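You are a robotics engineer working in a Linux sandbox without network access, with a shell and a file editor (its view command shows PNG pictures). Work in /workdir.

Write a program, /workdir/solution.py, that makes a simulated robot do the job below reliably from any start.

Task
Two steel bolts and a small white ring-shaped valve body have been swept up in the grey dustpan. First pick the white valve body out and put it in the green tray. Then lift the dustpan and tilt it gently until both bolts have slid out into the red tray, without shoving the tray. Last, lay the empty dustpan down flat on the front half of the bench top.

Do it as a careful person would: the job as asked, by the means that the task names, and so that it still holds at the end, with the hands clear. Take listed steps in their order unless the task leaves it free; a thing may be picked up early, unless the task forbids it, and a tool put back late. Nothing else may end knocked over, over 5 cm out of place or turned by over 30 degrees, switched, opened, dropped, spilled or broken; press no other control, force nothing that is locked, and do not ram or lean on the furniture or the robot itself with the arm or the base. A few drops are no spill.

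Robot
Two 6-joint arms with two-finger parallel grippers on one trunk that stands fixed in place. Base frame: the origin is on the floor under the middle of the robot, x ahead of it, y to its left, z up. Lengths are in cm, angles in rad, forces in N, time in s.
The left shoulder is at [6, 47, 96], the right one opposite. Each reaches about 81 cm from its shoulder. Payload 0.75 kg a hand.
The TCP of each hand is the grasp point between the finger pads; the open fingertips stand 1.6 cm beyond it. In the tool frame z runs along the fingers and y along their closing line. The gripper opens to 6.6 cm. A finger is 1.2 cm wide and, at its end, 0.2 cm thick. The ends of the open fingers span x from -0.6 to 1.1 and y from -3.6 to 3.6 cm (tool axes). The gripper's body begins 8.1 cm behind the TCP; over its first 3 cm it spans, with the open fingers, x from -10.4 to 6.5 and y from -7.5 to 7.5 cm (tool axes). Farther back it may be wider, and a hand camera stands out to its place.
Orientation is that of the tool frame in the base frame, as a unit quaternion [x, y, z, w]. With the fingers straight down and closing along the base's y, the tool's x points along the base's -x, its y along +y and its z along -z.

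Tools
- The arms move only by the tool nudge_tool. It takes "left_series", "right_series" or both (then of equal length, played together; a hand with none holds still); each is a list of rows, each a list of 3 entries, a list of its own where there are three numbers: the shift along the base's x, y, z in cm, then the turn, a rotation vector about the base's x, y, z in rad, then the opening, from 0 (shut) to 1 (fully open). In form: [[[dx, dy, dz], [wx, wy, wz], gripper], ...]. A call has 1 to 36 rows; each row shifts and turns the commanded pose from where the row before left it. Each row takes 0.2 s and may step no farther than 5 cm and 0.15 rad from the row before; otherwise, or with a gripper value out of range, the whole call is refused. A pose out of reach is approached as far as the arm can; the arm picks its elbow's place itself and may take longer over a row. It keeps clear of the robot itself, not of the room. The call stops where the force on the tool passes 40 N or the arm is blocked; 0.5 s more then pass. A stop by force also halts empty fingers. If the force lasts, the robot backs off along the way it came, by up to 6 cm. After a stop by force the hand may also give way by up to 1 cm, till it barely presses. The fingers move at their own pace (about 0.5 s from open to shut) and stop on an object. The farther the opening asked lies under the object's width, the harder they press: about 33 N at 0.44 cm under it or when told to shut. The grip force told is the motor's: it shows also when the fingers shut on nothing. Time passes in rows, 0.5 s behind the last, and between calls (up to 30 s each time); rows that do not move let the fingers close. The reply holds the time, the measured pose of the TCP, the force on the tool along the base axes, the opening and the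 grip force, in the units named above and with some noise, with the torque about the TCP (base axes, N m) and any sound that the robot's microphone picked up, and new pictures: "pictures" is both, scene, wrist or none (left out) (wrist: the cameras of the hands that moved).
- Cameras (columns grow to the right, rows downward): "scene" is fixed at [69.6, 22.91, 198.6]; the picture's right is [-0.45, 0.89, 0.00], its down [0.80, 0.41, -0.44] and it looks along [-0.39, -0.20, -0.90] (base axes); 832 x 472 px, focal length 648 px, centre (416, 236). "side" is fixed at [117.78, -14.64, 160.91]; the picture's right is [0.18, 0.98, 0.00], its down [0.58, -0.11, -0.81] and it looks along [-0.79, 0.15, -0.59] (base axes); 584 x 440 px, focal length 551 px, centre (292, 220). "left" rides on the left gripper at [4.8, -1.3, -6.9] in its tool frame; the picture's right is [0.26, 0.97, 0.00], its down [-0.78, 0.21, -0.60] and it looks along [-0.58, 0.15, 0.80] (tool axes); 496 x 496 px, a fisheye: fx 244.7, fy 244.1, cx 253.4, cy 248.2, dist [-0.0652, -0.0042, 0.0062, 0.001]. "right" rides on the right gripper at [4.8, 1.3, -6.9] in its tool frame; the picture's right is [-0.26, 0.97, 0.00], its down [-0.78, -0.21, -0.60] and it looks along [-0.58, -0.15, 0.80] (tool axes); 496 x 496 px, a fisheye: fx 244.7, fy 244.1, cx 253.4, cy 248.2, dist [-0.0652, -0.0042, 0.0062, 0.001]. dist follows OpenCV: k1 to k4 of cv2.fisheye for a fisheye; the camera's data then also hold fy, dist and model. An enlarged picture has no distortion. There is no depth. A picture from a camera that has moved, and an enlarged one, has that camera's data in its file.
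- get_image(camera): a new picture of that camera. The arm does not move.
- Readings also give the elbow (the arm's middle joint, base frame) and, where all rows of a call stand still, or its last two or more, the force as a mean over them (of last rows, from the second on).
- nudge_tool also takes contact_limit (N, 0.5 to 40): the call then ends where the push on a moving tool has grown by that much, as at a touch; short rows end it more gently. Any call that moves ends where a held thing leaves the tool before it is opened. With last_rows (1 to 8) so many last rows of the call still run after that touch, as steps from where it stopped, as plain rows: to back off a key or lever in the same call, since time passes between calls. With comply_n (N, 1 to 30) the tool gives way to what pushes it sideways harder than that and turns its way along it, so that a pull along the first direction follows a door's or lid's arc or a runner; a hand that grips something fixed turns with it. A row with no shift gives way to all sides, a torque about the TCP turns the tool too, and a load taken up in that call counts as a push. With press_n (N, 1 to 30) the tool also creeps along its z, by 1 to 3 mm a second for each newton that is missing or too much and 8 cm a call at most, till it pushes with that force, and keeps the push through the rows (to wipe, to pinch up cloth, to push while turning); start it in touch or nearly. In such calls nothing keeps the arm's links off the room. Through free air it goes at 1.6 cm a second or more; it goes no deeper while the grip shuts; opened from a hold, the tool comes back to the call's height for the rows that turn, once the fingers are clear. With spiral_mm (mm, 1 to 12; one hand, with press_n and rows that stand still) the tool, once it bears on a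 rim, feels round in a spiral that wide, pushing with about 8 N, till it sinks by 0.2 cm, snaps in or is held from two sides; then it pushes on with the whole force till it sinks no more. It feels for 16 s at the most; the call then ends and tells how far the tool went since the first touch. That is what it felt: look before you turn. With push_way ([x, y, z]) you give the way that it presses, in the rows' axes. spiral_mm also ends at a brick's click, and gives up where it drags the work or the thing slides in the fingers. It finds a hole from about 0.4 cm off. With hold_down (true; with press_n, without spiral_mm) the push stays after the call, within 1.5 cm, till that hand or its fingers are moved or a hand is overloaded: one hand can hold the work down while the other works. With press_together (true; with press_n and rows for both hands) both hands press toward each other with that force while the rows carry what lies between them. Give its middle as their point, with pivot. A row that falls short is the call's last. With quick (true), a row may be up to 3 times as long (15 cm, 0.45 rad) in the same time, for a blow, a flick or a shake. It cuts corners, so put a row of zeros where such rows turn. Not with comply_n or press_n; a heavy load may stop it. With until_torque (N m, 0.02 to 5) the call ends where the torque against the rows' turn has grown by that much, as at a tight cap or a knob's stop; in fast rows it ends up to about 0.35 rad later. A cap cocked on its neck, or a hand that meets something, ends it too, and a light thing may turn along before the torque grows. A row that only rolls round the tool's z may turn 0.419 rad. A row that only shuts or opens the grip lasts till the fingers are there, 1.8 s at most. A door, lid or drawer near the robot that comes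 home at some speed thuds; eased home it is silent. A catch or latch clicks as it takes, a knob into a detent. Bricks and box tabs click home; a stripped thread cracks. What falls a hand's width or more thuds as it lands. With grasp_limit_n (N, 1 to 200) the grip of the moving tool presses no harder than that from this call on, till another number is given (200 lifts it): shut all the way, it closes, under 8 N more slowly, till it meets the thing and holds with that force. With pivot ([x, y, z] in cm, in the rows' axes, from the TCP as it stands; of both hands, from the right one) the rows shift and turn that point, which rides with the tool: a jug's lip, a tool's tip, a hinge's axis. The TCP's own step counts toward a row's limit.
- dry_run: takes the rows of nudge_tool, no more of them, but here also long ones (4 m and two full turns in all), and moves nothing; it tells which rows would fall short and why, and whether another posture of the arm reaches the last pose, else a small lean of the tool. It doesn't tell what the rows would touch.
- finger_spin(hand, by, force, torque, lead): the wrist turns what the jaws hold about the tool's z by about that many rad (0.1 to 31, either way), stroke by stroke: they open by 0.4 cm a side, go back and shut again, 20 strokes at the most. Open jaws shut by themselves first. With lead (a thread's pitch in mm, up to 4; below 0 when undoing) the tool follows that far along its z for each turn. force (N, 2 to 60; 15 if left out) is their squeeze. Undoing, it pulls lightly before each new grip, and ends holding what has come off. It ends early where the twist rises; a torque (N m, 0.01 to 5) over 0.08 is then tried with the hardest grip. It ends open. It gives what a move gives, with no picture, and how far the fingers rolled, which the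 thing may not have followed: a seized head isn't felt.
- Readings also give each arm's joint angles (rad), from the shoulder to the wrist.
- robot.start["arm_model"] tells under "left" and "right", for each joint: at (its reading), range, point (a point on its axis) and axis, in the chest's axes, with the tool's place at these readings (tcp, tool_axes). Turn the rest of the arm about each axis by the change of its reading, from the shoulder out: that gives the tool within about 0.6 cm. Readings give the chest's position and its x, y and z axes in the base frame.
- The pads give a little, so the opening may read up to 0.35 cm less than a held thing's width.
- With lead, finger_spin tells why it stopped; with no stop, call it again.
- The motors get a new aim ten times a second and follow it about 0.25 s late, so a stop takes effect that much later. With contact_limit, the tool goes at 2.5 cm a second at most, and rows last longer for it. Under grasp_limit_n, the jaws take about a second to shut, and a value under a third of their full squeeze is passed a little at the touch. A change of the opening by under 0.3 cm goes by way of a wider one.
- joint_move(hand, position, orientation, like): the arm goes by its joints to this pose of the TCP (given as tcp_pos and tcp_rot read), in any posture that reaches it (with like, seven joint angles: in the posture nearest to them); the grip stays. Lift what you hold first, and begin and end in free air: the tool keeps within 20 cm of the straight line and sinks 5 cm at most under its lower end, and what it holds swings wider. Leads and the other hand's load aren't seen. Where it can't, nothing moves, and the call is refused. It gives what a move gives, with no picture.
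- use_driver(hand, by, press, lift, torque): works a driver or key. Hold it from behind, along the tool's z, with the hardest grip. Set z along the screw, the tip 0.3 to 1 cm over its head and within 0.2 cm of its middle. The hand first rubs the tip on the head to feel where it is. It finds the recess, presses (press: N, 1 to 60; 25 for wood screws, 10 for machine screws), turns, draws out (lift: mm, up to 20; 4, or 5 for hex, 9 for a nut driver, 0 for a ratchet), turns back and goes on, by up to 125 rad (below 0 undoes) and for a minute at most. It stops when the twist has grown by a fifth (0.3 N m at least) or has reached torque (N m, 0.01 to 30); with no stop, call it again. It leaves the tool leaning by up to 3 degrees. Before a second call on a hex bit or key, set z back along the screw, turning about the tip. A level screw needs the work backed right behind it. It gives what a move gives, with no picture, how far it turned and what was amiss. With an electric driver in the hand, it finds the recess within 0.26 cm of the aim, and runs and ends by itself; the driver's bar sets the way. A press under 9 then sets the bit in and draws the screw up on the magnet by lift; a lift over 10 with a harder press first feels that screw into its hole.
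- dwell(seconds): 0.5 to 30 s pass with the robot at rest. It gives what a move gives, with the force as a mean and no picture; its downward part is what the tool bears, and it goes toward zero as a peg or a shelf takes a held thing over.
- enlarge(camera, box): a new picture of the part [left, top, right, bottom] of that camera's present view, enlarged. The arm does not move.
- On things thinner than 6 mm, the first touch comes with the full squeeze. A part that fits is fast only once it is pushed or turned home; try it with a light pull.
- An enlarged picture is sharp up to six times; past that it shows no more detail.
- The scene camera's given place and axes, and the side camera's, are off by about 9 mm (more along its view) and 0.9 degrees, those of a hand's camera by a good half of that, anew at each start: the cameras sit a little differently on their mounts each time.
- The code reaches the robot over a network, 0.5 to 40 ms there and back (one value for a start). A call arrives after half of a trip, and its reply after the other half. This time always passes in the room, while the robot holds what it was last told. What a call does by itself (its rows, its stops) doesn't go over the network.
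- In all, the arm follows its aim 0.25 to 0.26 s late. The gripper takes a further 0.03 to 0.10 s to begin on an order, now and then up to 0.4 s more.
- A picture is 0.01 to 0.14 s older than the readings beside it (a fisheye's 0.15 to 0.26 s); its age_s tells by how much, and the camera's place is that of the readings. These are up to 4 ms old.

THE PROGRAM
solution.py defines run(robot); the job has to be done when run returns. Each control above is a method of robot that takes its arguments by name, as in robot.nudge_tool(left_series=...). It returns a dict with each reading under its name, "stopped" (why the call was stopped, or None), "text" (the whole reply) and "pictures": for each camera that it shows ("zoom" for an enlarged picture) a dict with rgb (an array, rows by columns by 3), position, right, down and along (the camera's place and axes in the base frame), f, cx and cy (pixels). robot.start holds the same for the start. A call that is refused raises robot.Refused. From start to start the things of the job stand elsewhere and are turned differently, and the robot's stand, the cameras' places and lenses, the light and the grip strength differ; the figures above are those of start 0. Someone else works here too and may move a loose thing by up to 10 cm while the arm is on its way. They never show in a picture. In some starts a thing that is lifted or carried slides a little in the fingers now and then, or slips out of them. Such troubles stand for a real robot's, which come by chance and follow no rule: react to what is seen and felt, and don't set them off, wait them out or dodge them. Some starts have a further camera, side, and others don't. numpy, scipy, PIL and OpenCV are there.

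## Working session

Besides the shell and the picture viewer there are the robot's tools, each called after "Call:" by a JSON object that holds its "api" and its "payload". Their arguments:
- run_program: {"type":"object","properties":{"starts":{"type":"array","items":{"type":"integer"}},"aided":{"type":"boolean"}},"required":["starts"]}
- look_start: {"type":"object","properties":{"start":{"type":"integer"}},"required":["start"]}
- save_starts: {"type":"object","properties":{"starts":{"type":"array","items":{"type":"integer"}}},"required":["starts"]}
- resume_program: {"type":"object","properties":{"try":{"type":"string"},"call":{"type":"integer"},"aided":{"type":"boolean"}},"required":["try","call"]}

Start 0 reads:
t: 0.0
left_tcp_pos: [30.08, 47.01, 117.95]
left_tcp_rot: [0.0, 1.0, 0.0, -0.004]
left_contact_force: [0.0, -0.5, 0.4]
left_wrist_torque: [0.05, -0.01, 0.01]
left_grip_width: 6.6
left_finger_force: 0.1
left_joint angles: [0.0, -0.311, 0.0, 1.485, 0.0, 1.972, 0.0]
left_elbow: [2.52, 47.0, 126.42]
right_tcp_pos: [26.22, -12.55, 118.12]
right_tcp_rot: [-0.001, 1.0, -0.005, -0.003]
right_contact_force: [-0.8, -1.0, -0.4]
right_wrist_torque: [0.04, -0.04, 0.02]
right_grip_width: 6.6
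right_finger_force: 0.1
right_joint angles: [1.04, 0.286, 0.0, 0.761, 0.002, 2.107, 1.038]
right_elbow: [13.19, -34.78, 123.11]
chest position: [0.0, -0.01, 96.01]
chest axes: [[1.0, 0.0, 0.0], [0.0, 1.0, 0.0], [0.0, 0.0, 1.0]]
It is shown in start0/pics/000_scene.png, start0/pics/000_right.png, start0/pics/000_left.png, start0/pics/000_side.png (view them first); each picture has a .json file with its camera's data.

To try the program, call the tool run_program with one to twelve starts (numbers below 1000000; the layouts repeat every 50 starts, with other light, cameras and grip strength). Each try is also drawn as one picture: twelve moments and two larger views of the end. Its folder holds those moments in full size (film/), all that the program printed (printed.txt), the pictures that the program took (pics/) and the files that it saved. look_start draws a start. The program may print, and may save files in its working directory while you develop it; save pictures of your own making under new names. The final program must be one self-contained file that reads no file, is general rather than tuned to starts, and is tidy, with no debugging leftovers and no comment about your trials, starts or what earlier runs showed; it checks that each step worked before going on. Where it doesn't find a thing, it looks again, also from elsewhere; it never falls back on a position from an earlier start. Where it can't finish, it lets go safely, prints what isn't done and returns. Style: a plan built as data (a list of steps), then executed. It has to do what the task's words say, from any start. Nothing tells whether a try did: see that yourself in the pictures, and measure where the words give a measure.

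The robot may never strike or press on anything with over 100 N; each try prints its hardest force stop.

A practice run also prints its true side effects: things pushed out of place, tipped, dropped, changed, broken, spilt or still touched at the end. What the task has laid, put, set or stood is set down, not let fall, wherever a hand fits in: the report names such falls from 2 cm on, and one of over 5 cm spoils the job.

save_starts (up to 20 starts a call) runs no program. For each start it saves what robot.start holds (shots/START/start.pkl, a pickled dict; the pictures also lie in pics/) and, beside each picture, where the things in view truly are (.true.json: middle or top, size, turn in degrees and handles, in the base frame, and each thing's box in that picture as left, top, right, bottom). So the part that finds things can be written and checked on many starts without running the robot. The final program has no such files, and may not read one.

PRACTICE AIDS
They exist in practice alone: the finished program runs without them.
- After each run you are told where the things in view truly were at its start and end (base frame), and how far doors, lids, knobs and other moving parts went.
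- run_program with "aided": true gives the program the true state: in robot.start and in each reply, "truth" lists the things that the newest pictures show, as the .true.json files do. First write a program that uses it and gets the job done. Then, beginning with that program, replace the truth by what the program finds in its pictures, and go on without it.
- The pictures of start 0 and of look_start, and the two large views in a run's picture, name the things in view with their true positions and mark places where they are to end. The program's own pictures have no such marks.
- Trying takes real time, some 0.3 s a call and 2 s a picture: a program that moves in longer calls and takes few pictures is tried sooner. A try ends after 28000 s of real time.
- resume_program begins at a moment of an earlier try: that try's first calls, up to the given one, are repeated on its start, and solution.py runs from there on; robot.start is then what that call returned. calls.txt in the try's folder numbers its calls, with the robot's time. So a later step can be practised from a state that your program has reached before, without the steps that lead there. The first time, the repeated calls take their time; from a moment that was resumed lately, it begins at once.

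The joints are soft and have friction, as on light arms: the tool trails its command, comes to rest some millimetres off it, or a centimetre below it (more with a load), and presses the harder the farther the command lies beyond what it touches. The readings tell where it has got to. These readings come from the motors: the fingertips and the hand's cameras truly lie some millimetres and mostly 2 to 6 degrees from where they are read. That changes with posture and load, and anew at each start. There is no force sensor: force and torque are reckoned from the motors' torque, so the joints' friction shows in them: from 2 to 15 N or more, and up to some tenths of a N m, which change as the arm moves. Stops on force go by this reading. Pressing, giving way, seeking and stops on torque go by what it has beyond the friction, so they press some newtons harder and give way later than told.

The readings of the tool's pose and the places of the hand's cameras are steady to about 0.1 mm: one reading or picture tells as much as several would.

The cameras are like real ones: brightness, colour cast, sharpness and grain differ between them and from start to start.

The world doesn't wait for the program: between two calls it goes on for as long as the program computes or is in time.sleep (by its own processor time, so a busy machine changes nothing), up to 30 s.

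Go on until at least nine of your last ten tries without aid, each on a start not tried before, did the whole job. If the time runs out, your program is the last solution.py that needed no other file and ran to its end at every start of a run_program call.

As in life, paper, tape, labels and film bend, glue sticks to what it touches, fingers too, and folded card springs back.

```bash
cd /workdir; ls -laR . | head -50; cat start0/pics/*.json; nproc; free -g; python3 -c "import numpy, scipy, cv2, PIL; print(numpy.__version__, scipy.__version__, cv2.__version__, PIL.__version__)"; python3 --version
```

```text
.:
total 16
drwxr-xr-x  4 agent agent 4096 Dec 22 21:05 .
drwxr-xr-x 22 root  root  4096 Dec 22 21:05 ..
drwxr-xr-x  2 agent agent 4096 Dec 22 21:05 pics
drwxr-xr-x  3 agent agent 4096 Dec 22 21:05 start0

./pics:
total 8
drwxr-xr-x 2 agent agent 4096 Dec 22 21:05 .
drwxr-xr-x 4 agent agent 4096 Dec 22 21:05 ..

./start0:
total 12
drwxr-xr-x 3 agent agent 4096 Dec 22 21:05 .
drwxr-xr-x 4 agent agent 4096 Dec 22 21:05 ..
drwxr-xr-x 2 agent agent 4096 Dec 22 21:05 pics

./start0/pics:
total 1428
drwxr-xr-x 2 agent agent   4096 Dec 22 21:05 .
drwxr-xr-x 3 agent agent   4096 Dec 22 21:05 ..
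-rw-r--r-- 1 agent agent    271 Jan  1  1970 000_left.json
-rw-r--r-- 1 agent agent 306965 Jan  1  1970 000_left.png
-rw-r--r-- 1 agent agent    273 Jan  1  1970 000_right.json
-rw-r--r-- 1 agent agent 314422 Jan  1  1970 000_right.png
-rw-r--r-- 1 agent agent    194 Jan  1  1970 000_scene.json
-rw-r--r-- 1 agent agent 509735 Jan  1  1970 000_scene.png
-rw-r--r-- 1 agent agent    195 Jan  1  1970 000_side.json
-rw-r--r-- 1 agent agent 302703 Jan  1  1970 000_side.png
{"position": [25.31, 45.68, 124.83], "right": [-0.2563, 0.9665, 0.001], "down": [0.7793, 0.2061, 0.5918], "along": [0.5718, 0.1524, -0.8061], "f": 244.7, "cx": 253.4, "cy": 248.2, "fy": 244.1, "dist": [-0.0652, -0.0042, 0.0062, 0.001], "model": "fisheye", "age_s": 0.198}{"position": [21.51, -11.22, 125.09], "right": [0.2549, 0.9669, -0.0114], "down": [0.78, -0.1987, 0.5933], "along": [0.5714, -0.1601, -0.8048], "f": 244.7, "cx": 253.4, "cy": 248.2, "fy": 244.1, "dist": [-0.0652, -0.0042, 0.0062, 0.001], "model": "fisheye", "age_s": 0.208}{"position": [69.6, 22.91, 198.6], "right": [-0.4542, 0.8909, 0.0], "down": [0.8016, 0.4087, -0.4363], "along": [-0.3887, -0.1982, -0.8998], "f": 648.4, "cx": 416.0, "cy": 236.0, "age_s": 0.018}{"position": [117.78, -14.64, 160.91], "right": [0.1826, 0.9832, 0.0], "down": [0.581, -0.1079, -0.8067], "along": [-0.7931, 0.1473, -0.591], "f": 550.6, "cx": 292.0, "cy": 220.0, "age_s": 0.029}2
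               total        used        free      shared  buff/cache   available
Mem:               3           0           3           0           0           3
Swap:              0           0           0
2.3.5 1.16.1 4.12.0 12.3.0
Python 3.13.15
```

View /workdir/start0/pics/000_scene.png

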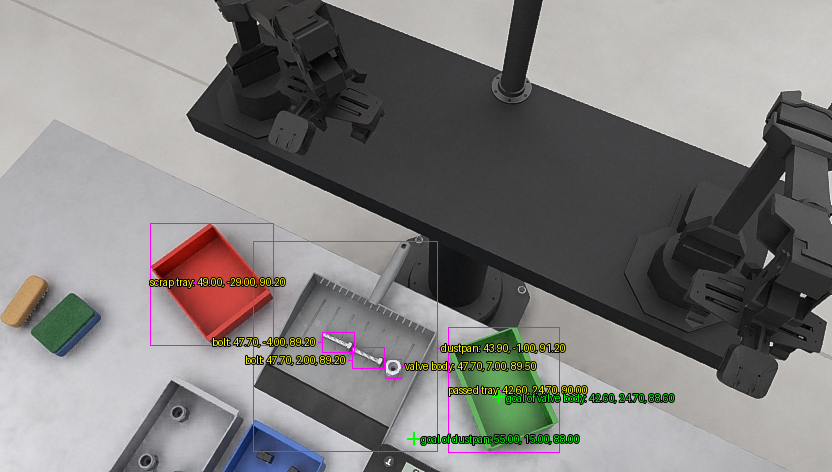

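View /workdir/start0/pics/000_right.png

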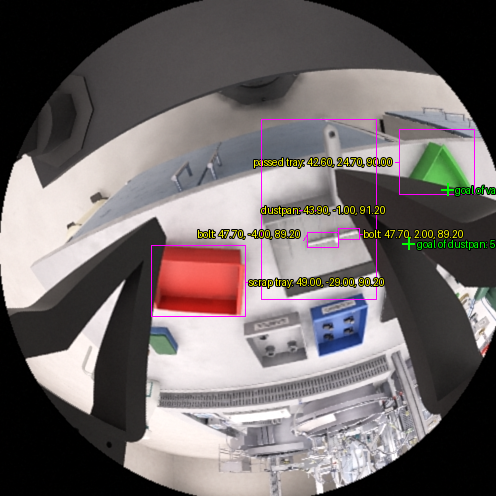

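View /workdir/start0/pics/000_left.png

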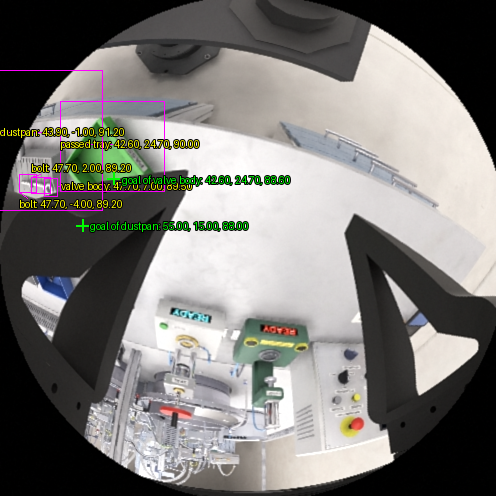

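View /workdir/start0/pics/000_side.png

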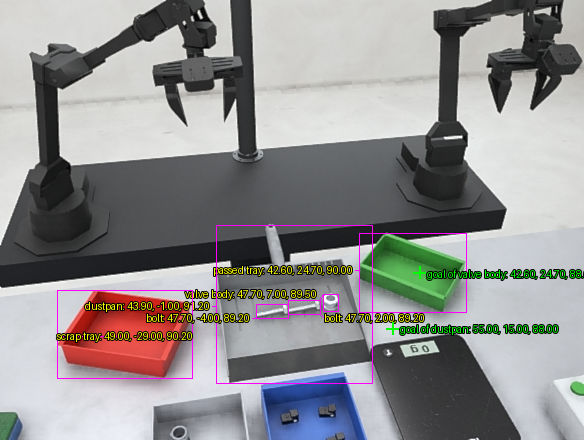

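Call:
{"api": "save_starts", "payload": {"starts": [0,1,2,3,4,5,6,7,8,9,10,11,12,13,14,15,16,17,18,19]}}

```text
shots/0: start.pkl, pics/000_scene.true.json, pics/000_right.true.json, pics/000_left.true.json, pics/000_side.true.json
shots/1: start.pkl, pics/000_scene.true.json, pics/000_right.true.json, pics/000_left.true.json, pics/000_side.true.json
shots/2: start.pkl, pics/000_scene.true.json, pics/000_right.true.json, pics/000_left.true.json, pics/000_side.true.json
shots/3: start.pkl, pics/000_scene.true.json, pics/000_right.true.json, pics/000_left.true.json, pics/000_side.true.json
shots/4: start.pkl, pics/000_scene.true.json, pics/000_right.true.json, pics/000_left.true.json, pics/000_side.true.json
shots/5: start.pkl, pics/000_scene.true.json, pics/000_right.true.json, pics/000_left.true.json, pics/000_side.true.json
shots/6: start.pkl, pics/000_scene.true.json, pics/000_right.true.json, pics/000_left.true.json, pics/000_side.true.json
shots/7: start.pkl, pics/000_scene.true.json, pics/000_right.true.json, pics/000_left.true.json, pics/000_side.true.json
shots/8: start.pkl, pics/000_scene.true.json, pics/000_right.true.json, pics/000_left.true.json, pics/000_side.true.json
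shots/9: start.pkl, pics/000_scene.true.json, pics/000_right.true.json, pics/000_left.true.json, pics/000_side.true.json
shots/10: start.pkl, pics/000_scene.true.json, pics/000_right.true.json, pics/000_left.true.json, pics/000_side.true.json
shots/11: start.pkl, pics/000_scene.true.json, pics/000_right.true.json, pics/000_left.true.json, pics/000_side.true.json
shots/12: start.pkl, pics/000_scene.true.json, pics/000_right.true.json, pics/000_left.true.json, pics/000_side.true.json
shots/13: start.pkl, pics/000_scene.true.json, pics/000_right.true.json, pics/000_left.true.json, pics/000_side.true.json
shots/14: start.pkl, pics/000_scene.true.json, pics/000_right.true.json, pics/000_left.true.json, pics/000_side.true.json
shots/15: start.pkl, pics/000_scene.true.json, pics/000_right.true.json, pics/000_left.true.json, pics/000_side.true.json
shots/16: start.pkl, pics/000_scene.true.json, pics/000_right.true.json, pics/000_left.true.json, pics/000_side.true.json
shots/17: start.pkl, pics/000_scene.true.json, pics/000_right.true.json, pics/000_left.true.json, pics/000_side.true.json
shots/18: start.pkl, pics/000_scene.true.json, pics/000_right.true.json, pics/000_left.true.json, pics/000_side.true.json
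shots/19: start.pkl, pics/000_scene.true.json, pics/000_right.true.json, pics/000_left.true.json, pics/000_side.true.json
```

```bash
cd /workdir; ls shots/0 shots/0/pics; cat shots/0/pics/000_scene.true.json; echo; python3 -c "
import pickle,pprint
s=pickle.load(open('shots/0/start.pkl','rb'))
for k,v in s.items():
    if k=='pictures':
        for c,p in v.items():
            print(c,{a:(b if a!='rgb' else b.shape) for a,b in p.items()})
    else: print(k, end=': '); pprint.pprint(v,width=200)
"
```

```text
shots/0:
pics
start.pkl

shots/0/pics:
000_left.json
000_left.png
000_left.true.json
000_right.json
000_right.png
000_right.true.json
000_scene.json
000_scene.png
000_scene.true.json
000_side.json
000_side.png
000_side.true.json
{"time_s": 0.0, "things": [{"name": "valve body", "centre": [47.7, 7.0, 89.5], "size": [2.6, 2.6, 2.3], "yaw": -90.0, "tilt": 0, "foot_top_z": [88.4, 90.7], "box": [385, 359, 401, 378]}, {"name": "passed tray", "centre": [42.6, 24.7, 90.0], "size": [17.3, 12.6, 4.0], "yaw": -133.0, "tilt": 0, "foot_top_z": [88.0, 92.0], "box": [448, 327, 559, 452]}, {"name": "dustpan", "centre": [43.9, -1.0, 91.2], "size": [34.3, 24.5, 6.4], "yaw": 0.0, "tilt": 0, "foot_top_z": [88.0, 94.4], "handles": [[32.1, -1.0, 92.9]], "box": [253, 241, 437, 451]}, {"name": "scrap tray", "centre": [49.0, -29.0, 90.2], "size": [13.3, 18.6, 4.5], "yaw": -21.0, "tilt": 0, "foot_top_z": [88.0, 92.5], "box": [150, 223, 273, 345]}, {"name": "bolt", "centre": [47.7, 2.0, 89.2], "size": [5.8, 2.0, 1.7], "yaw": -90.0, "tilt": 0, "foot_top_z": [88.4, 90.1], "box": [352, 347, 384, 368]}, {"name": "bolt", "centre": [47.7, -4.0, 89.2], "size": [5.8, 2.0, 1.7], "yaw": -90.0, "tilt": 0, "foot_top_z": [88.4, 90.1], "box": [322, 332, 354, 352]}, {"name": "bench top", "top": [55.0, 15.0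, 88.0], "size": [160.0, 34.0], "yaw": -90.0}]}
stopped: None
text: ('t: 0.0\n'
 'left_tcp_pos: [30.08, 47.01, 117.95]\n'
 'left_tcp_rot: [0.0, 1.0, 0.0, -0.004]\n'
 'left_contact_force: [0.0, -0.5, 0.4]\n'
 'left_wrist_torque: [0.05, -0.01, 0.01]\n'
 'left_grip_width: 6.6\n'
 'left_finger_force: 0.1\n'
 'left_joint angles: [0.0, -0.311, 0.0, 1.485, 0.0, 1.972, 0.0]\n'
 'left_elbow: [2.52, 47.0, 126.42]\n'
 'right_tcp_pos: [26.22, -12.55, 118.12]\n'
 'right_tcp_rot: [-0.001, 1.0, -0.005, -0.003]\n'
 'right_contact_force: [-0.8, -1.0, -0.4]\n'
 'right_wrist_torque: [0.04, -0.04, 0.02]\n'
 'right_grip_width: 6.6\n'
 'right_finger_force: 0.1\n'
 'right_joint angles: [1.04, 0.286, 0.0, 0.761, 0.002, 2.107, 1.038]\n'
 'right_elbow: [13.19, -34.78, 123.11]\n'
 'chest position: [0.0, -0.01, 96.01]\n'
 'chest axes: [[1.0, 0.0, 0.0], [0.0, 1.0, 0.0], [0.0, 0.0, 1.0]]')
t: 0.0
left_tcp_pos: [30.08, 47.01, 117.95]
left_tcp_rot: [0.0, 1.0, 0.0, -0.004]
left_contact_force: [0.0, -0.5, 0.4]
left_wrist_torque: [0.05, -0.01, 0.01]
left_grip_width: 6.6
left_finger_force: 0.1
left_joint angles: [0.0, -0.311, 0.0, 1.485, 0.0, 1.972, 0.0]
left_elbow: [2.52, 47.0, 126.42]
right_tcp_pos: [26.22, -12.55, 118.12]
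right_tcp_rot: [-0.001, 1.0, -0.005, -0.003]
right_contact_force: [-0.8, -1.0, -0.4]
right_wrist_torque: [0.04, -0.04, 0.02]
right_grip_width: 6.6
right_finger_force: 0.1
right_joint angles: [1.04, 0.286, 0.0, 0.761, 0.002, 2.107, 1.038]
right_elbow: [13.19, -34.78, 123.11]
chest position: [0.0, -0.01, 96.01]
chest axes: [[1.0, 0.0, 0.0], [0.0, 1.0, 0.0], [0.0, 0.0, 1.0]]
scene {'position': array([ 69.6 ,  22.91, 198.6 ]), 'right': array([-0.4542,  0.8909,  0.    ]), 'down': array([ 0.8016,  0.4087, -0.4363]), 'along': array([-0.3887, -0.1982, -0.8998]), 'f': 648.4, 'cx': 416.0, 'cy': 236.0, 'age_s': 0.018, 'rgb': (472, 832, 3)}
right {'position': array([ 21.51, -11.22, 125.09]), 'right': array([ 0.2549,  0.9669, -0.0114]), 'down': array([ 0.78  , -0.1987,  0.5933]), 'along': array([ 0.5714, -0.1601, -0.8048]), 'f': 244.7, 'cx': 253.4, 'cy': 248.2, 'fy': 244.1, 'dist': array([-0.0652, -0.0042,  0.0062,  0.001 ]), 'model': 'fisheye', 'age_s': 0.208, 'rgb': (496, 496, 3)}
left {'position': array([ 25.31,  45.68, 124.83]), 'right': array([-0.2563,  0.9665,  0.001 ]), 'down': array([0.7793, 0.2061, 0.5918]), 'along': array([ 0.5718,  0.1524, -0.8061]), 'f': 244.7, 'cx': 253.4, 'cy': 248.2, 'fy': 244.1, 'dist': array([-0.0652, -0.0042,  0.0062,  0.001 ]), 'model': 'fisheye', 'age_s': 0.198, 'rgb': (496, 496, 3)}
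side {'position': array([117.78, -14.64, 160.91]), 'right': array([0.1826, 0.9832, 0.    ]), 'down': array([ 0.581 , -0.1079, -0.8067]), 'along': array([-0.7931,  0.1473, -0.591 ]), 'f': 550.6, 'cx': 292.0, 'cy': 220.0, 'age_s': 0.029, 'rgb': (440, 584, 3)}
arm_model: {'left': {'at': [-0.00035, -0.3098, 0.0, 1.48562, 0.00052, 1.97292, -0.0007],
          'axis': [[0.0, 0.0, -1.0], [-0.0003, 1.0, 0.0], [0.0, 0.0, 0.0], [-0.0003, 1.0, 0.0], [-0.923, -0.0003, -0.3848], [-0.0001, 1.0, -0.0005], [0.0071, 0.0005, 1.0]],
          'point': [[6.0, 47.0, -4.81], [6.0, 47.0, 0.0], [6.0, 47.0, 0.0], [2.52, 47.0, 30.39], [20.98, 47.0, 38.08], [30.21, 47.01, 41.93], [30.14, 47.0, 31.46]],
          'range': [[-3.05433, 3.05433], [-1.81514, 1.22173], [0.0, 0.0], [0.03491, 3.10669], [-3.05433, 3.05433], [-1.8326, 2.19911], [-3.05433, 3.05433]],
          'slides': [False, False, False, False, False, False, False],
          'tcp': [30.08, 47.0, 21.96],
          'tool_axes': [[-1.0, -0.0002, 0.0063], [-0.0002, 1.0, -0.0005], [-0.0063, -0.0005, -1.0]]},
 'right': {'at': [1.03952, 0.28676, 0.0, 0.76096, 0.00192, 2.10644, 1.03882],
           'axis': [[0.0, 0.0, 1.0], [-0.8622, 0.5066, 0.0], [0.0, 0.0, 0.0], [-0.8622, 0.5066, 0.0], [0.4388, 0.7468, 0.4997], [-0.8627, 0.5057, 0.0017], [-0.0078, -0.0099, -0.9999]],
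           'point': [[6.0, -47.0, -4.8], [6.0, -47.0, 0.0], [6.0, -47.0, 0.0], [13.19, -34.76, 27.09], [21.97, -19.82, 37.08], [26.36, -12.36, 42.08], [26.27, -12.46, 31.61]],
           'range': [[-3.05433, 3.05433], [-1.81514, 1.22173], [0.0, 0.0], [0.03491, 3.10669], [-3.05433, 3.05433], [-1.8326, 2.19911], [-3.05433, 3.05433]],
           'slides': [False, False, False, False, False, False, False],
           'tcp': [26.21, -12.55, 22.11],
           'tool_axes': [[-1.0, -0.001, 0.007], [-0.001, 1.0, -0.0099], [-0.007, -0.0099, -0.9999]]}}
```

Call:
{"api": "save_starts", "payload": {"starts": [20,21,22,23,24,25,26,27,28,29,30,31,32,33,34,35,36,37,38,39]}}

```text
shots/20: start.pkl, pics/000_scene.true.json, pics/000_right.true.json, pics/000_left.true.json, pics/000_side.true.json
shots/21: start.pkl, pics/000_scene.true.json, pics/000_right.true.json, pics/000_left.true.json, pics/000_side.true.json
shots/22: start.pkl, pics/000_scene.true.json, pics/000_right.true.json, pics/000_left.true.json, pics/000_side.true.json
shots/23: start.pkl, pics/000_scene.true.json, pics/000_right.true.json, pics/000_left.true.json, pics/000_side.true.json
shots/24: start.pkl, pics/000_scene.true.json, pics/000_right.true.json, pics/000_left.true.json, pics/000_side.true.json
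shots/25: start.pkl, pics/000_scene.true.json, pics/000_right.true.json, pics/000_left.true.json, pics/000_side.true.json
shots/26: start.pkl, pics/000_scene.true.json, pics/000_right.true.json, pics/000_left.true.json, pics/000_side.true.json
shots/27: start.pkl, pics/000_scene.true.json, pics/000_right.true.json, pics/000_left.true.json, pics/000_side.true.json
shots/28: start.pkl, pics/000_scene.true.json, pics/000_right.true.json, pics/000_left.true.json, pics/000_side.true.json
shots/29: start.pkl, pics/000_scene.true.json, pics/000_right.true.json, pics/000_left.true.json, pics/000_side.true.json
shots/30: start.pkl, pics/000_scene.true.json, pics/000_right.true.json, pics/000_left.true.json, pics/000_side.true.json
shots/31: start.pkl, pics/000_scene.true.json, pics/000_right.true.json, pics/000_left.true.json, pics/000_side.true.json
shots/32: start.pkl, pics/000_scene.true.json, pics/000_right.true.json, pics/000_left.true.json, pics/000_side.true.json
shots/33: start.pkl, pics/000_scene.true.json, pics/000_right.true.json, pics/000_left.true.json, pics/000_side.true.json
shots/34: start.pkl, pics/000_scene.true.json, pics/000_right.true.json, pics/000_left.true.json, pics/000_side.true.json
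shots/35: start.pkl, pics/000_scene.true.json, pics/000_right.true.json, pics/000_left.true.json, pics/000_side.true.json
shots/36: start.pkl, pics/000_scene.true.json, pics/000_right.true.json, pics/000_left.true.json, pics/000_side.true.json
shots/37: start.pkl, pics/000_scene.true.json, pics/000_right.true.json, pics/000_left.true.json, pics/000_side.true.json
shots/38: start.pkl, pics/000_scene.true.json, pics/000_right.true.json, pics/000_left.true.json, pics/000_side.true.json
shots/39: start.pkl, pics/000_scene.true.json, pics/000_right.true.json, pics/000_left.true.json, pics/000_side.true.json
```

```bash
cd /workdir; cat > summ.py <<'E'
import pickle,json,glob,sys,os
for i in sorted(int(d) for d in os.listdir('shots')):
    s=pickle.load(open(f'shots/{i}/start.pkl','rb'))
    th={}
    for f in sorted(glob.glob(f'shots/{i}/pics/*.true.json')):
        for t in json.load(open(f))['things']:
            th[(t['name'],tuple(t.get('centre',t.get('top'))))]=t
    print('== start',i,list(s['pictures']), 'chest',s['chest position'], 'L',s['left_tcp_pos'],'R',s['right_tcp_pos'], 'scene',s['pictures']['scene']['position'], s['pictures']['scene']['rgb'].shape, 'sh',s['arm_model']['left']['point'][1])
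    for k in sorted(th):
        t=th[k]; print('    ',k[0],k[1],t['size'],t['yaw'],t.get('tilt'),t.get('handles',''))
E
python3 summ.py | head -170
```

```text
== start 0 ['scene', 'right', 'left', 'side'] chest [0.0, -0.01, 96.01] L [30.08, 47.01, 117.95] R [26.22, -12.55, 118.12] scene [ 69.6   22.91 198.6 ] (472, 832, 3) sh [6.0, 47.0, 0.0]
     bench top (55.0, 15.0, 88.0) [160.0, 34.0] -90.0 None 
     bolt (47.7, -4.0, 89.2) [5.8, 2.0, 1.7] -90.0 0 
     bolt (47.7, 2.0, 89.2) [5.8, 2.0, 1.7] -90.0 0 
     dustpan (43.9, -1.0, 91.2) [34.3, 24.5, 6.4] 0.0 0 [[32.1, -1.0, 92.9]]
     passed tray (42.6, 24.7, 90.0) [17.3, 12.6, 4.0] -133.0 0 
     scrap tray (49.0, -29.0, 90.2) [13.3, 18.6, 4.5] -21.0 0 
     valve body (47.7, 7.0, 89.5) [2.6, 2.6, 2.3] -90.0 0 
== start 1 ['scene', 'right', 'left', 'side'] chest [0.01, 0.0, 95.98] L [30.01, 47.02, 115.87] R [29.75, -19.26, 118.24] scene [ 62.84  -2.65 204.55] (472, 832, 3) sh [6.0, 47.0, 0.0]
     bench top (50.0, 15.0, 88.0) [160.0, 34.0] -90.0 None 
     bolt (42.7, -4.0, 89.2) [5.8, 2.0, 1.7] -90.0 0 
     bolt (42.7, 2.0, 89.2) [5.8, 2.0, 1.7] -90.0 0 
     dustpan (38.9, -1.0, 91.2) [34.3, 24.5, 6.4] 0.0 0 [[27.1, -1.0, 92.9]]
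     passed tray (40.0, 34.6, 90.0) [17.3, 12.6, 4.0] -131.0 0 
     scrap tray (52.4, -33.9, 90.2) [13.3, 18.6, 4.5] 94.0 0 
     valve body (42.7, 7.0, 89.5) [2.6, 2.6, 2.3] -90.0 0 
== start 2 ['scene', 'right', 'left', 'side'] chest [0.01, -0.0, 96.0] L [26.94, 10.99, 118.17] R [30.06, -46.99, 115.86] scene [ 27.59   7.83 206.59] (472, 832, 3) sh [6.0, 47.0, 0.0]
     bench top (55.0, 20.0, 88.0) [160.0, 34.0] -90.0 None 
     bolt (47.7, 1.0, 89.2) [5.8, 2.0, 1.7] -90.0 0 
     bolt (47.7, 7.0, 89.2) [5.8, 2.0, 1.7] -90.0 0 
     dustpan (43.9, 4.0, 91.2) [34.3, 24.5, 6.4] 0.0 0 [[32.1, 4.0, 92.9]]
     passed tray (53.6, 43.3, 90.0) [17.3, 12.6, 4.0] -95.0 0 
     scrap tray (50.7, -20.3, 90.2) [13.3, 18.6, 4.5] -95.0 0 
     valve body (47.7, 12.0, 89.5) [2.6, 2.6, 2.3] -90.0 0 
== start 3 ['scene', 'right', 'left', 'side'] chest [0.0, 0.01, 96.01] L [30.04, 47.03, 117.86] R [30.33, -18.37, 118.16] scene [ 42.49 -11.87 206.94] (472, 832, 3) sh [6.0, 47.0, 0.0]
     bench top (55.0, 15.0, 88.0) [160.0, 34.0] -90.0 None 
     bolt (47.7, -4.0, 89.2) [5.8, 2.0, 1.7] -90.0 0 
     bolt (47.7, 2.0, 89.2) [5.8, 2.0, 1.7] -90.0 0 
     dustpan (43.9, -1.0, 91.2) [34.3, 24.5, 6.4] 0.0 0 [[32.1, -1.0, 92.9]]
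     passed tray (44.3, 25.9, 90.0) [17.3, 12.6, 4.0] -15.0 0 
     scrap tray (40.4, -39.1, 90.2) [13.3, 18.6, 4.5] -163.0 0 
     valve body (47.7, 7.0, 89.5) [2.6, 2.6, 2.3] -90.0 0 
== start 4 ['scene', 'right', 'left', 'side'] chest [0.0, -0.0, 95.99] L [30.06, 46.95, 117.89] R [25.23, -14.37, 118.21] scene [ 57.49  11.02 206.31] (472, 832, 3) sh [6.0, 47.0, 0.0]
     bench top (60.0, 10.0, 88.0) [160.0, 34.0] -90.0 None 
     bolt (52.7, -9.0, 89.2) [5.8, 2.0, 1.7] -90.0 0 
     bolt (52.7, -3.0, 89.2) [5.8, 2.0, 1.7] -90.0 0 
     dustpan (48.9, -6.0, 91.2) [34.3, 24.5, 6.4] 0.0 0 [[37.1, -6.0, 92.9]]
     passed tray (50.3, 22.4, 90.0) [17.3, 12.6, 4.0] 78.0 0 
     scrap tray (55.8, -31.5, 90.2) [13.3, 18.6, 4.5] 54.0 0 
     valve body (52.7, 2.0, 89.5) [2.6, 2.6, 2.3] -90.0 0 
== start 5 ['scene', 'right', 'left', 'side'] chest [-0.0, 0.01, 96.0] L [30.05, 47.04, 115.78] R [25.49, -13.95, 118.19] scene [ 63.73  25.03 202.11] (472, 832, 3) sh [6.0, 47.0, 0.0]
     bench top (55.0, 15.0, 88.0) [160.0, 34.0] -90.0 None 
     bolt (47.7, -4.0, 89.2) [5.8, 2.0, 1.7] -90.0 0 
     bolt (47.7, 2.0, 89.2) [5.8, 2.0, 1.7] -90.0 0 
     dustpan (43.9, -1.0, 91.2) [34.3, 24.5, 6.4] 0.0 0 [[32.1, -1.0, 92.9]]
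     passed tray (42.5, 39.4, 90.0) [17.3, 12.6, 4.0] -90.0 0 
     scrap tray (44.6, -37.9, 90.2) [13.3, 18.6, 4.5] 157.0 0 
     valve body (47.7, 7.0, 89.5) [2.6, 2.6, 2.3] -90.0 0 
== start 6 ['scene', 'right', 'left', 'side'] chest [-0.0, -0.02, 95.99] L [30.05, 47.04, 117.81] R [27.55, -22.24, 118.28] scene [ 23.93  -2.09 209.81] (472, 832, 3) sh [6.0, 47.0, 0.0]
     bench top (55.0, 10.0, 88.0) [160.0, 34.0] -90.0 None 
     bolt (47.7, -9.0, 89.2) [5.8, 2.0, 1.7] -90.0 0 
     bolt (47.7, -3.0, 89.2) [5.8, 2.0, 1.7] -90.0 0 
     dustpan (43.9, -6.0, 91.2) [34.3, 24.5, 6.4] 0.0 0 [[32.1, -6.0, 92.9]]
     passed tray (42.2, 30.6, 90.0) [17.3, 12.6, 4.0] 133.0 0 
     scrap tray (49.8, -41.8, 90.2) [13.3, 18.6, 4.5] 166.0 0 
     valve body (47.7, 2.0, 89.5) [2.6, 2.6, 2.3] -90.0 0 
== start 7 ['scene', 'right', 'left', 'side'] chest [-0.0, -0.01, 96.01] L [30.09, 47.01, 117.75] R [25.5, -13.9, 118.18] scene [ 74.81  11.94 203.43] (472, 832, 3) sh [6.0, 47.0, 0.0]
     bench top (60.0, 15.0, 88.0) [160.0, 34.0] -90.0 None 
     bolt (52.7, -4.0, 89.2) [5.8, 2.0, 1.7] -90.0 0 
     bolt (52.7, 2.0, 89.2) [5.8, 2.0, 1.7] -90.0 0 
     dustpan (48.9, -1.0, 91.2) [34.3, 24.5, 6.4] 0.0 0 [[37.1, -1.0, 92.9]]
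     passed tray (51.0, 35.0, 90.0) [17.3, 12.6, 4.0] 12.0 0 
     scrap tray (54.6, -40.2, 90.2) [13.3, 18.6, 4.5] -94.0 0 
     valve body (52.7, 7.0, 89.5) [2.6, 2.6, 2.3] -90.0 0 
== start 8 ['scene', 'right', 'left', 'side'] chest [-0.01, 0.01, 96.01] L [30.06, 47.04, 115.79] R [25.82, -13.27, 118.15] scene [ 81.34   3.73 233.62] (472, 832, 3) sh [6.0, 47.0, 0.0]
     bench top (50.0, 10.0, 88.0) [160.0, 34.0] -90.0 None 
     bolt (42.7, -9.0, 89.2) [5.8, 2.0, 1.7] -90.0 0 
     bolt (42.7, -3.0, 89.2) [5.8, 2.0, 1.7] -90.0 0 
     dustpan (38.9, -6.0, 91.2) [34.3, 24.5, 6.4] 0.0 0 [[27.1, -6.0, 92.9]]
     passed tray (42.4, 33.7, 90.0) [17.3, 12.6, 4.0] 85.0 0 
     scrap tray (42.7, -33.9, 90.2) [13.3, 18.6, 4.5] 66.0 0 
     valve body (42.7, 2.0, 89.5) [2.6, 2.6, 2.3] -90.0 0 
== start 9 ['scene', 'right', 'left', 'side'] chest [-0.0, 0.01, 96.0] L [30.03, 47.04, 117.89] R [26.32, -12.26, 118.21] scene [ 47.53   8.92 205.43] (472, 832, 3) sh [6.0, 47.0, 0.0]
     bench top (55.0, 20.0, 88.0) [160.0, 34.0] -90.0 None 
     bolt (47.7, 1.0, 89.2) [5.8, 2.0, 1.7] -90.0 0 
     bolt (47.7, 7.0, 89.2) [5.8, 2.0, 1.7] -90.0 0 
     dustpan (43.9, 4.0, 91.2) [34.3, 24.5, 6.4] 0.0 0 [[32.1, 4.0, 92.9]]
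     passed tray (46.7, 26.9, 90.0) [17.3, 12.6, 4.0] -178.0 0 
     scrap tray (43.5, -33.5, 90.2) [13.3, 18.6, 4.5] 33.0 0 
     valve body (47.7, 12.0, 89.5) [2.6, 2.6, 2.3] -90.0 0 
== start 10 ['scene', 'right', 'left', 'side'] chest [-0.01, 0.0, 96.02] L [30.02, 47.03, 117.82] R [26.04, -12.8, 118.18] scene [ 54.28 -14.43 202.94] (472, 832, 3) sh [6.0, 47.0, 0.0]
     bench top (50.0, 10.0, 88.0) [160.0, 34.0] -90.0 None 
     bolt (42.7, -9.0, 89.2) [5.8, 2.0, 1.7] -90.0 0 
     bolt (42.7, -3.0, 89.2) [5.8, 2.0, 1.7] -90.0 0 
     dustpan (38.9, -6.0, 91.2) [34.3, 24.5, 6.4] 0.0 0 [[27.1, -6.0, 92.9]]
     passed tray (39.4, 32.8, 90.0) [17.3, 12.6, 4.0] 128.0 0 
     scrap tray (46.9, -31.6, 90.2) [13.3, 18.6, 4.5] 171.0 0 
     valve body (42.7, 2.0, 89.5) [2.6, 2.6, 2.3] -90.0 0 
== start 11 ['scene', 'right', 'left', 'side'] chest [0.01, 0.02, 96.01] L [30.06, 46.98, 117.74] R [26.33, -12.33, 118.19] scene [ 73.27  22.92 199.49] (472, 832, 3) sh [6.0, 47.0, 0.0]
     bench top (60.0, 20.0, 88.0) [160.0, 34.0] -90.0 None 
     bolt (52.7, 1.0, 89.2) [5.8, 2.0, 1.7] -90.0 0 
     bolt (52.7, 7.0, 89.2) [5.8, 2.0, 1.7] -90.0 0 
     dustpan (48.9, 4.0, 91.2) [34.3, 24.5, 6.4] 0.0 0 [[37.1, 4.0, 92.9]]
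     passed tray (47.4, 35.3, 90.0) [17.3, 12.6, 4.0] 147.0 0 
     scrap tray (51.3, -32.7, 90.2) [13.3, 18.6, 4.5] 68.0 0 
     valve body (52.7, 12.0, 89.5) [2.6, 2.6, 2.3] -90.0 0 
== start 12 ['scene', 'right', 'left', 'side'] chest [0.02, 0.01, 95.99] L [30.07, 46.98, 117.7] R [25.77, -13.26, 118.18] scene [ 72.95  25.45 196.39] (472, 832, 3) sh [6.0, 47.0, 0.0]
     bench top (55.0, 15.0, 88.0) [160.0, 34.0] -90.0 None 
     bolt (47.7, -4.0, 89.2) [5.8, 2.0, 1.7] -90.0 0 
     bolt (47.7, 2.0, 89.2) [5.8, 2.0, 1.7] -90.0 0 
     dustpan (43.9, -1.0, 91.2) [34.3, 24.5, 6.4] 0.0 0 [[32.1, -1.0, 92.9]]
     passed tray (45.2, 33.5, 90.0) [17.3, 12.6, 4.0] 124.0 0 
     scrap tray (53.2, -26.3, 90.2) [13.3, 18.6, 4.5] -175.0 0 
     valve body (47.7, 7.0, 89.5) [2.6, 2.6, 2.3] -90.0 0 
== start 13 ['scene', 'right', 'left', 'side'] chest [0.0, 0.02, 95.98] L [30.03, 47.07, 115.81] R [30.61, -17.96, 118.25] scene [ 74.27  -5.14 207.2 ] (472, 832, 3) sh [6.0, 47.0, 0.0]
     bench top (60.0, 15.0, 88.0) [160.0, 34.0] -90.0 None 
     bolt (52.7, -4.0, 89.2) [5.8, 2.0, 1.7] -90.0 0 
     bolt (52.7, 2.0, 89.2) [5.8, 2.0, 1.7] -90.0 0 
     dustpan (48.9, -1.0, 91.2) [34.3, 24.5, 6.4] 0.0 0 [[37.1, -1.0, 92.9]]
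     passed tray (45.3, 34.7, 90.0) [17.3, 12.6, 4.0] 101.0 0 
     scrap tray (51.2, -45.5, 90.2) [13.3, 18.6, 4.5] -69.0 0 
     valve body (52.7, 7.0, 89.5) [2.6, 2.6, 2.3] -90.0 0 
== start 14 ['scene', 'right', 'left', 'side'] chest [-0.01, 0.0, 96.01] L [30.09, 47.02, 117.7] R [26.14, -12.6, 118.2] scene [ 71.96   5.8  198.1 ] (472, 832, 3) sh [6.0, 47.0, 0.0]
     bench top (50.0, 20.0, 88.0) [160.0, 34.0] -90.0 None 
     bolt (42.7, 1.0, 89.2) [5.8, 2.0, 1.7] -90.0 0 
     bolt (42.7, 7.0, 89.2) [5.8, 2.0, 1.7] -90.0 0 
     dustpan (38.9, 4.0, 91.2) [34.3, 24.5, 6.4] 0.0 0 [[27.1, 4.0, 92.9]]
     passed tray (44.8, 27.4, 90.0) [17.3, 12.6, 4.0] -78.0 0 
     scrap tray (39.2, -31.8, 90.2) [13.3, 18.6, 4.5] 48.0 0 
     valve body (42.7, 12.0, 89.5) [2.6, 2.6, 2.3] -90.0 0 
== start 15 ['scene', 'right', 'left', 'side'] chest [-0.01, -0.01, 95.99] L [30.07, 46.97, 115.84] R [29.43, -29.77, 118.32] scene [ 57.89  -4.07 207.13] (472, 832, 3) sh [6.0, 47.0, 0.0]
     bench top (45.0, 5.0, 88.0) [160.0, 34.0] -90.0 None 
     bolt (37.7, -14.0, 89.2) [5.8, 2.0, 1.7] -90.0 0 
     bolt (37.7, -8.0, 89.2) [5.8, 2.0, 1.7] -90.0 0 
     connector housing (59.8, -14.8, 89.1) [2.6, 1.3, 1.7] -87.0 0 
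     dustpan (33.9, -11.0, 91.2) [34.3, 24.5, 6.4] 0.0 0 [[22.1, -11.0, 92.9]]Traceback (most recent call last):
  File "/workdir/summ.py", line 10, in <module>
    t=th[k]; print('    ',k[0],k[1],t['size'],t['yaw'],t.get('tilt'),t.get('handles',''))
                                    ~^^^^^^^^
KeyError: 'size'
```

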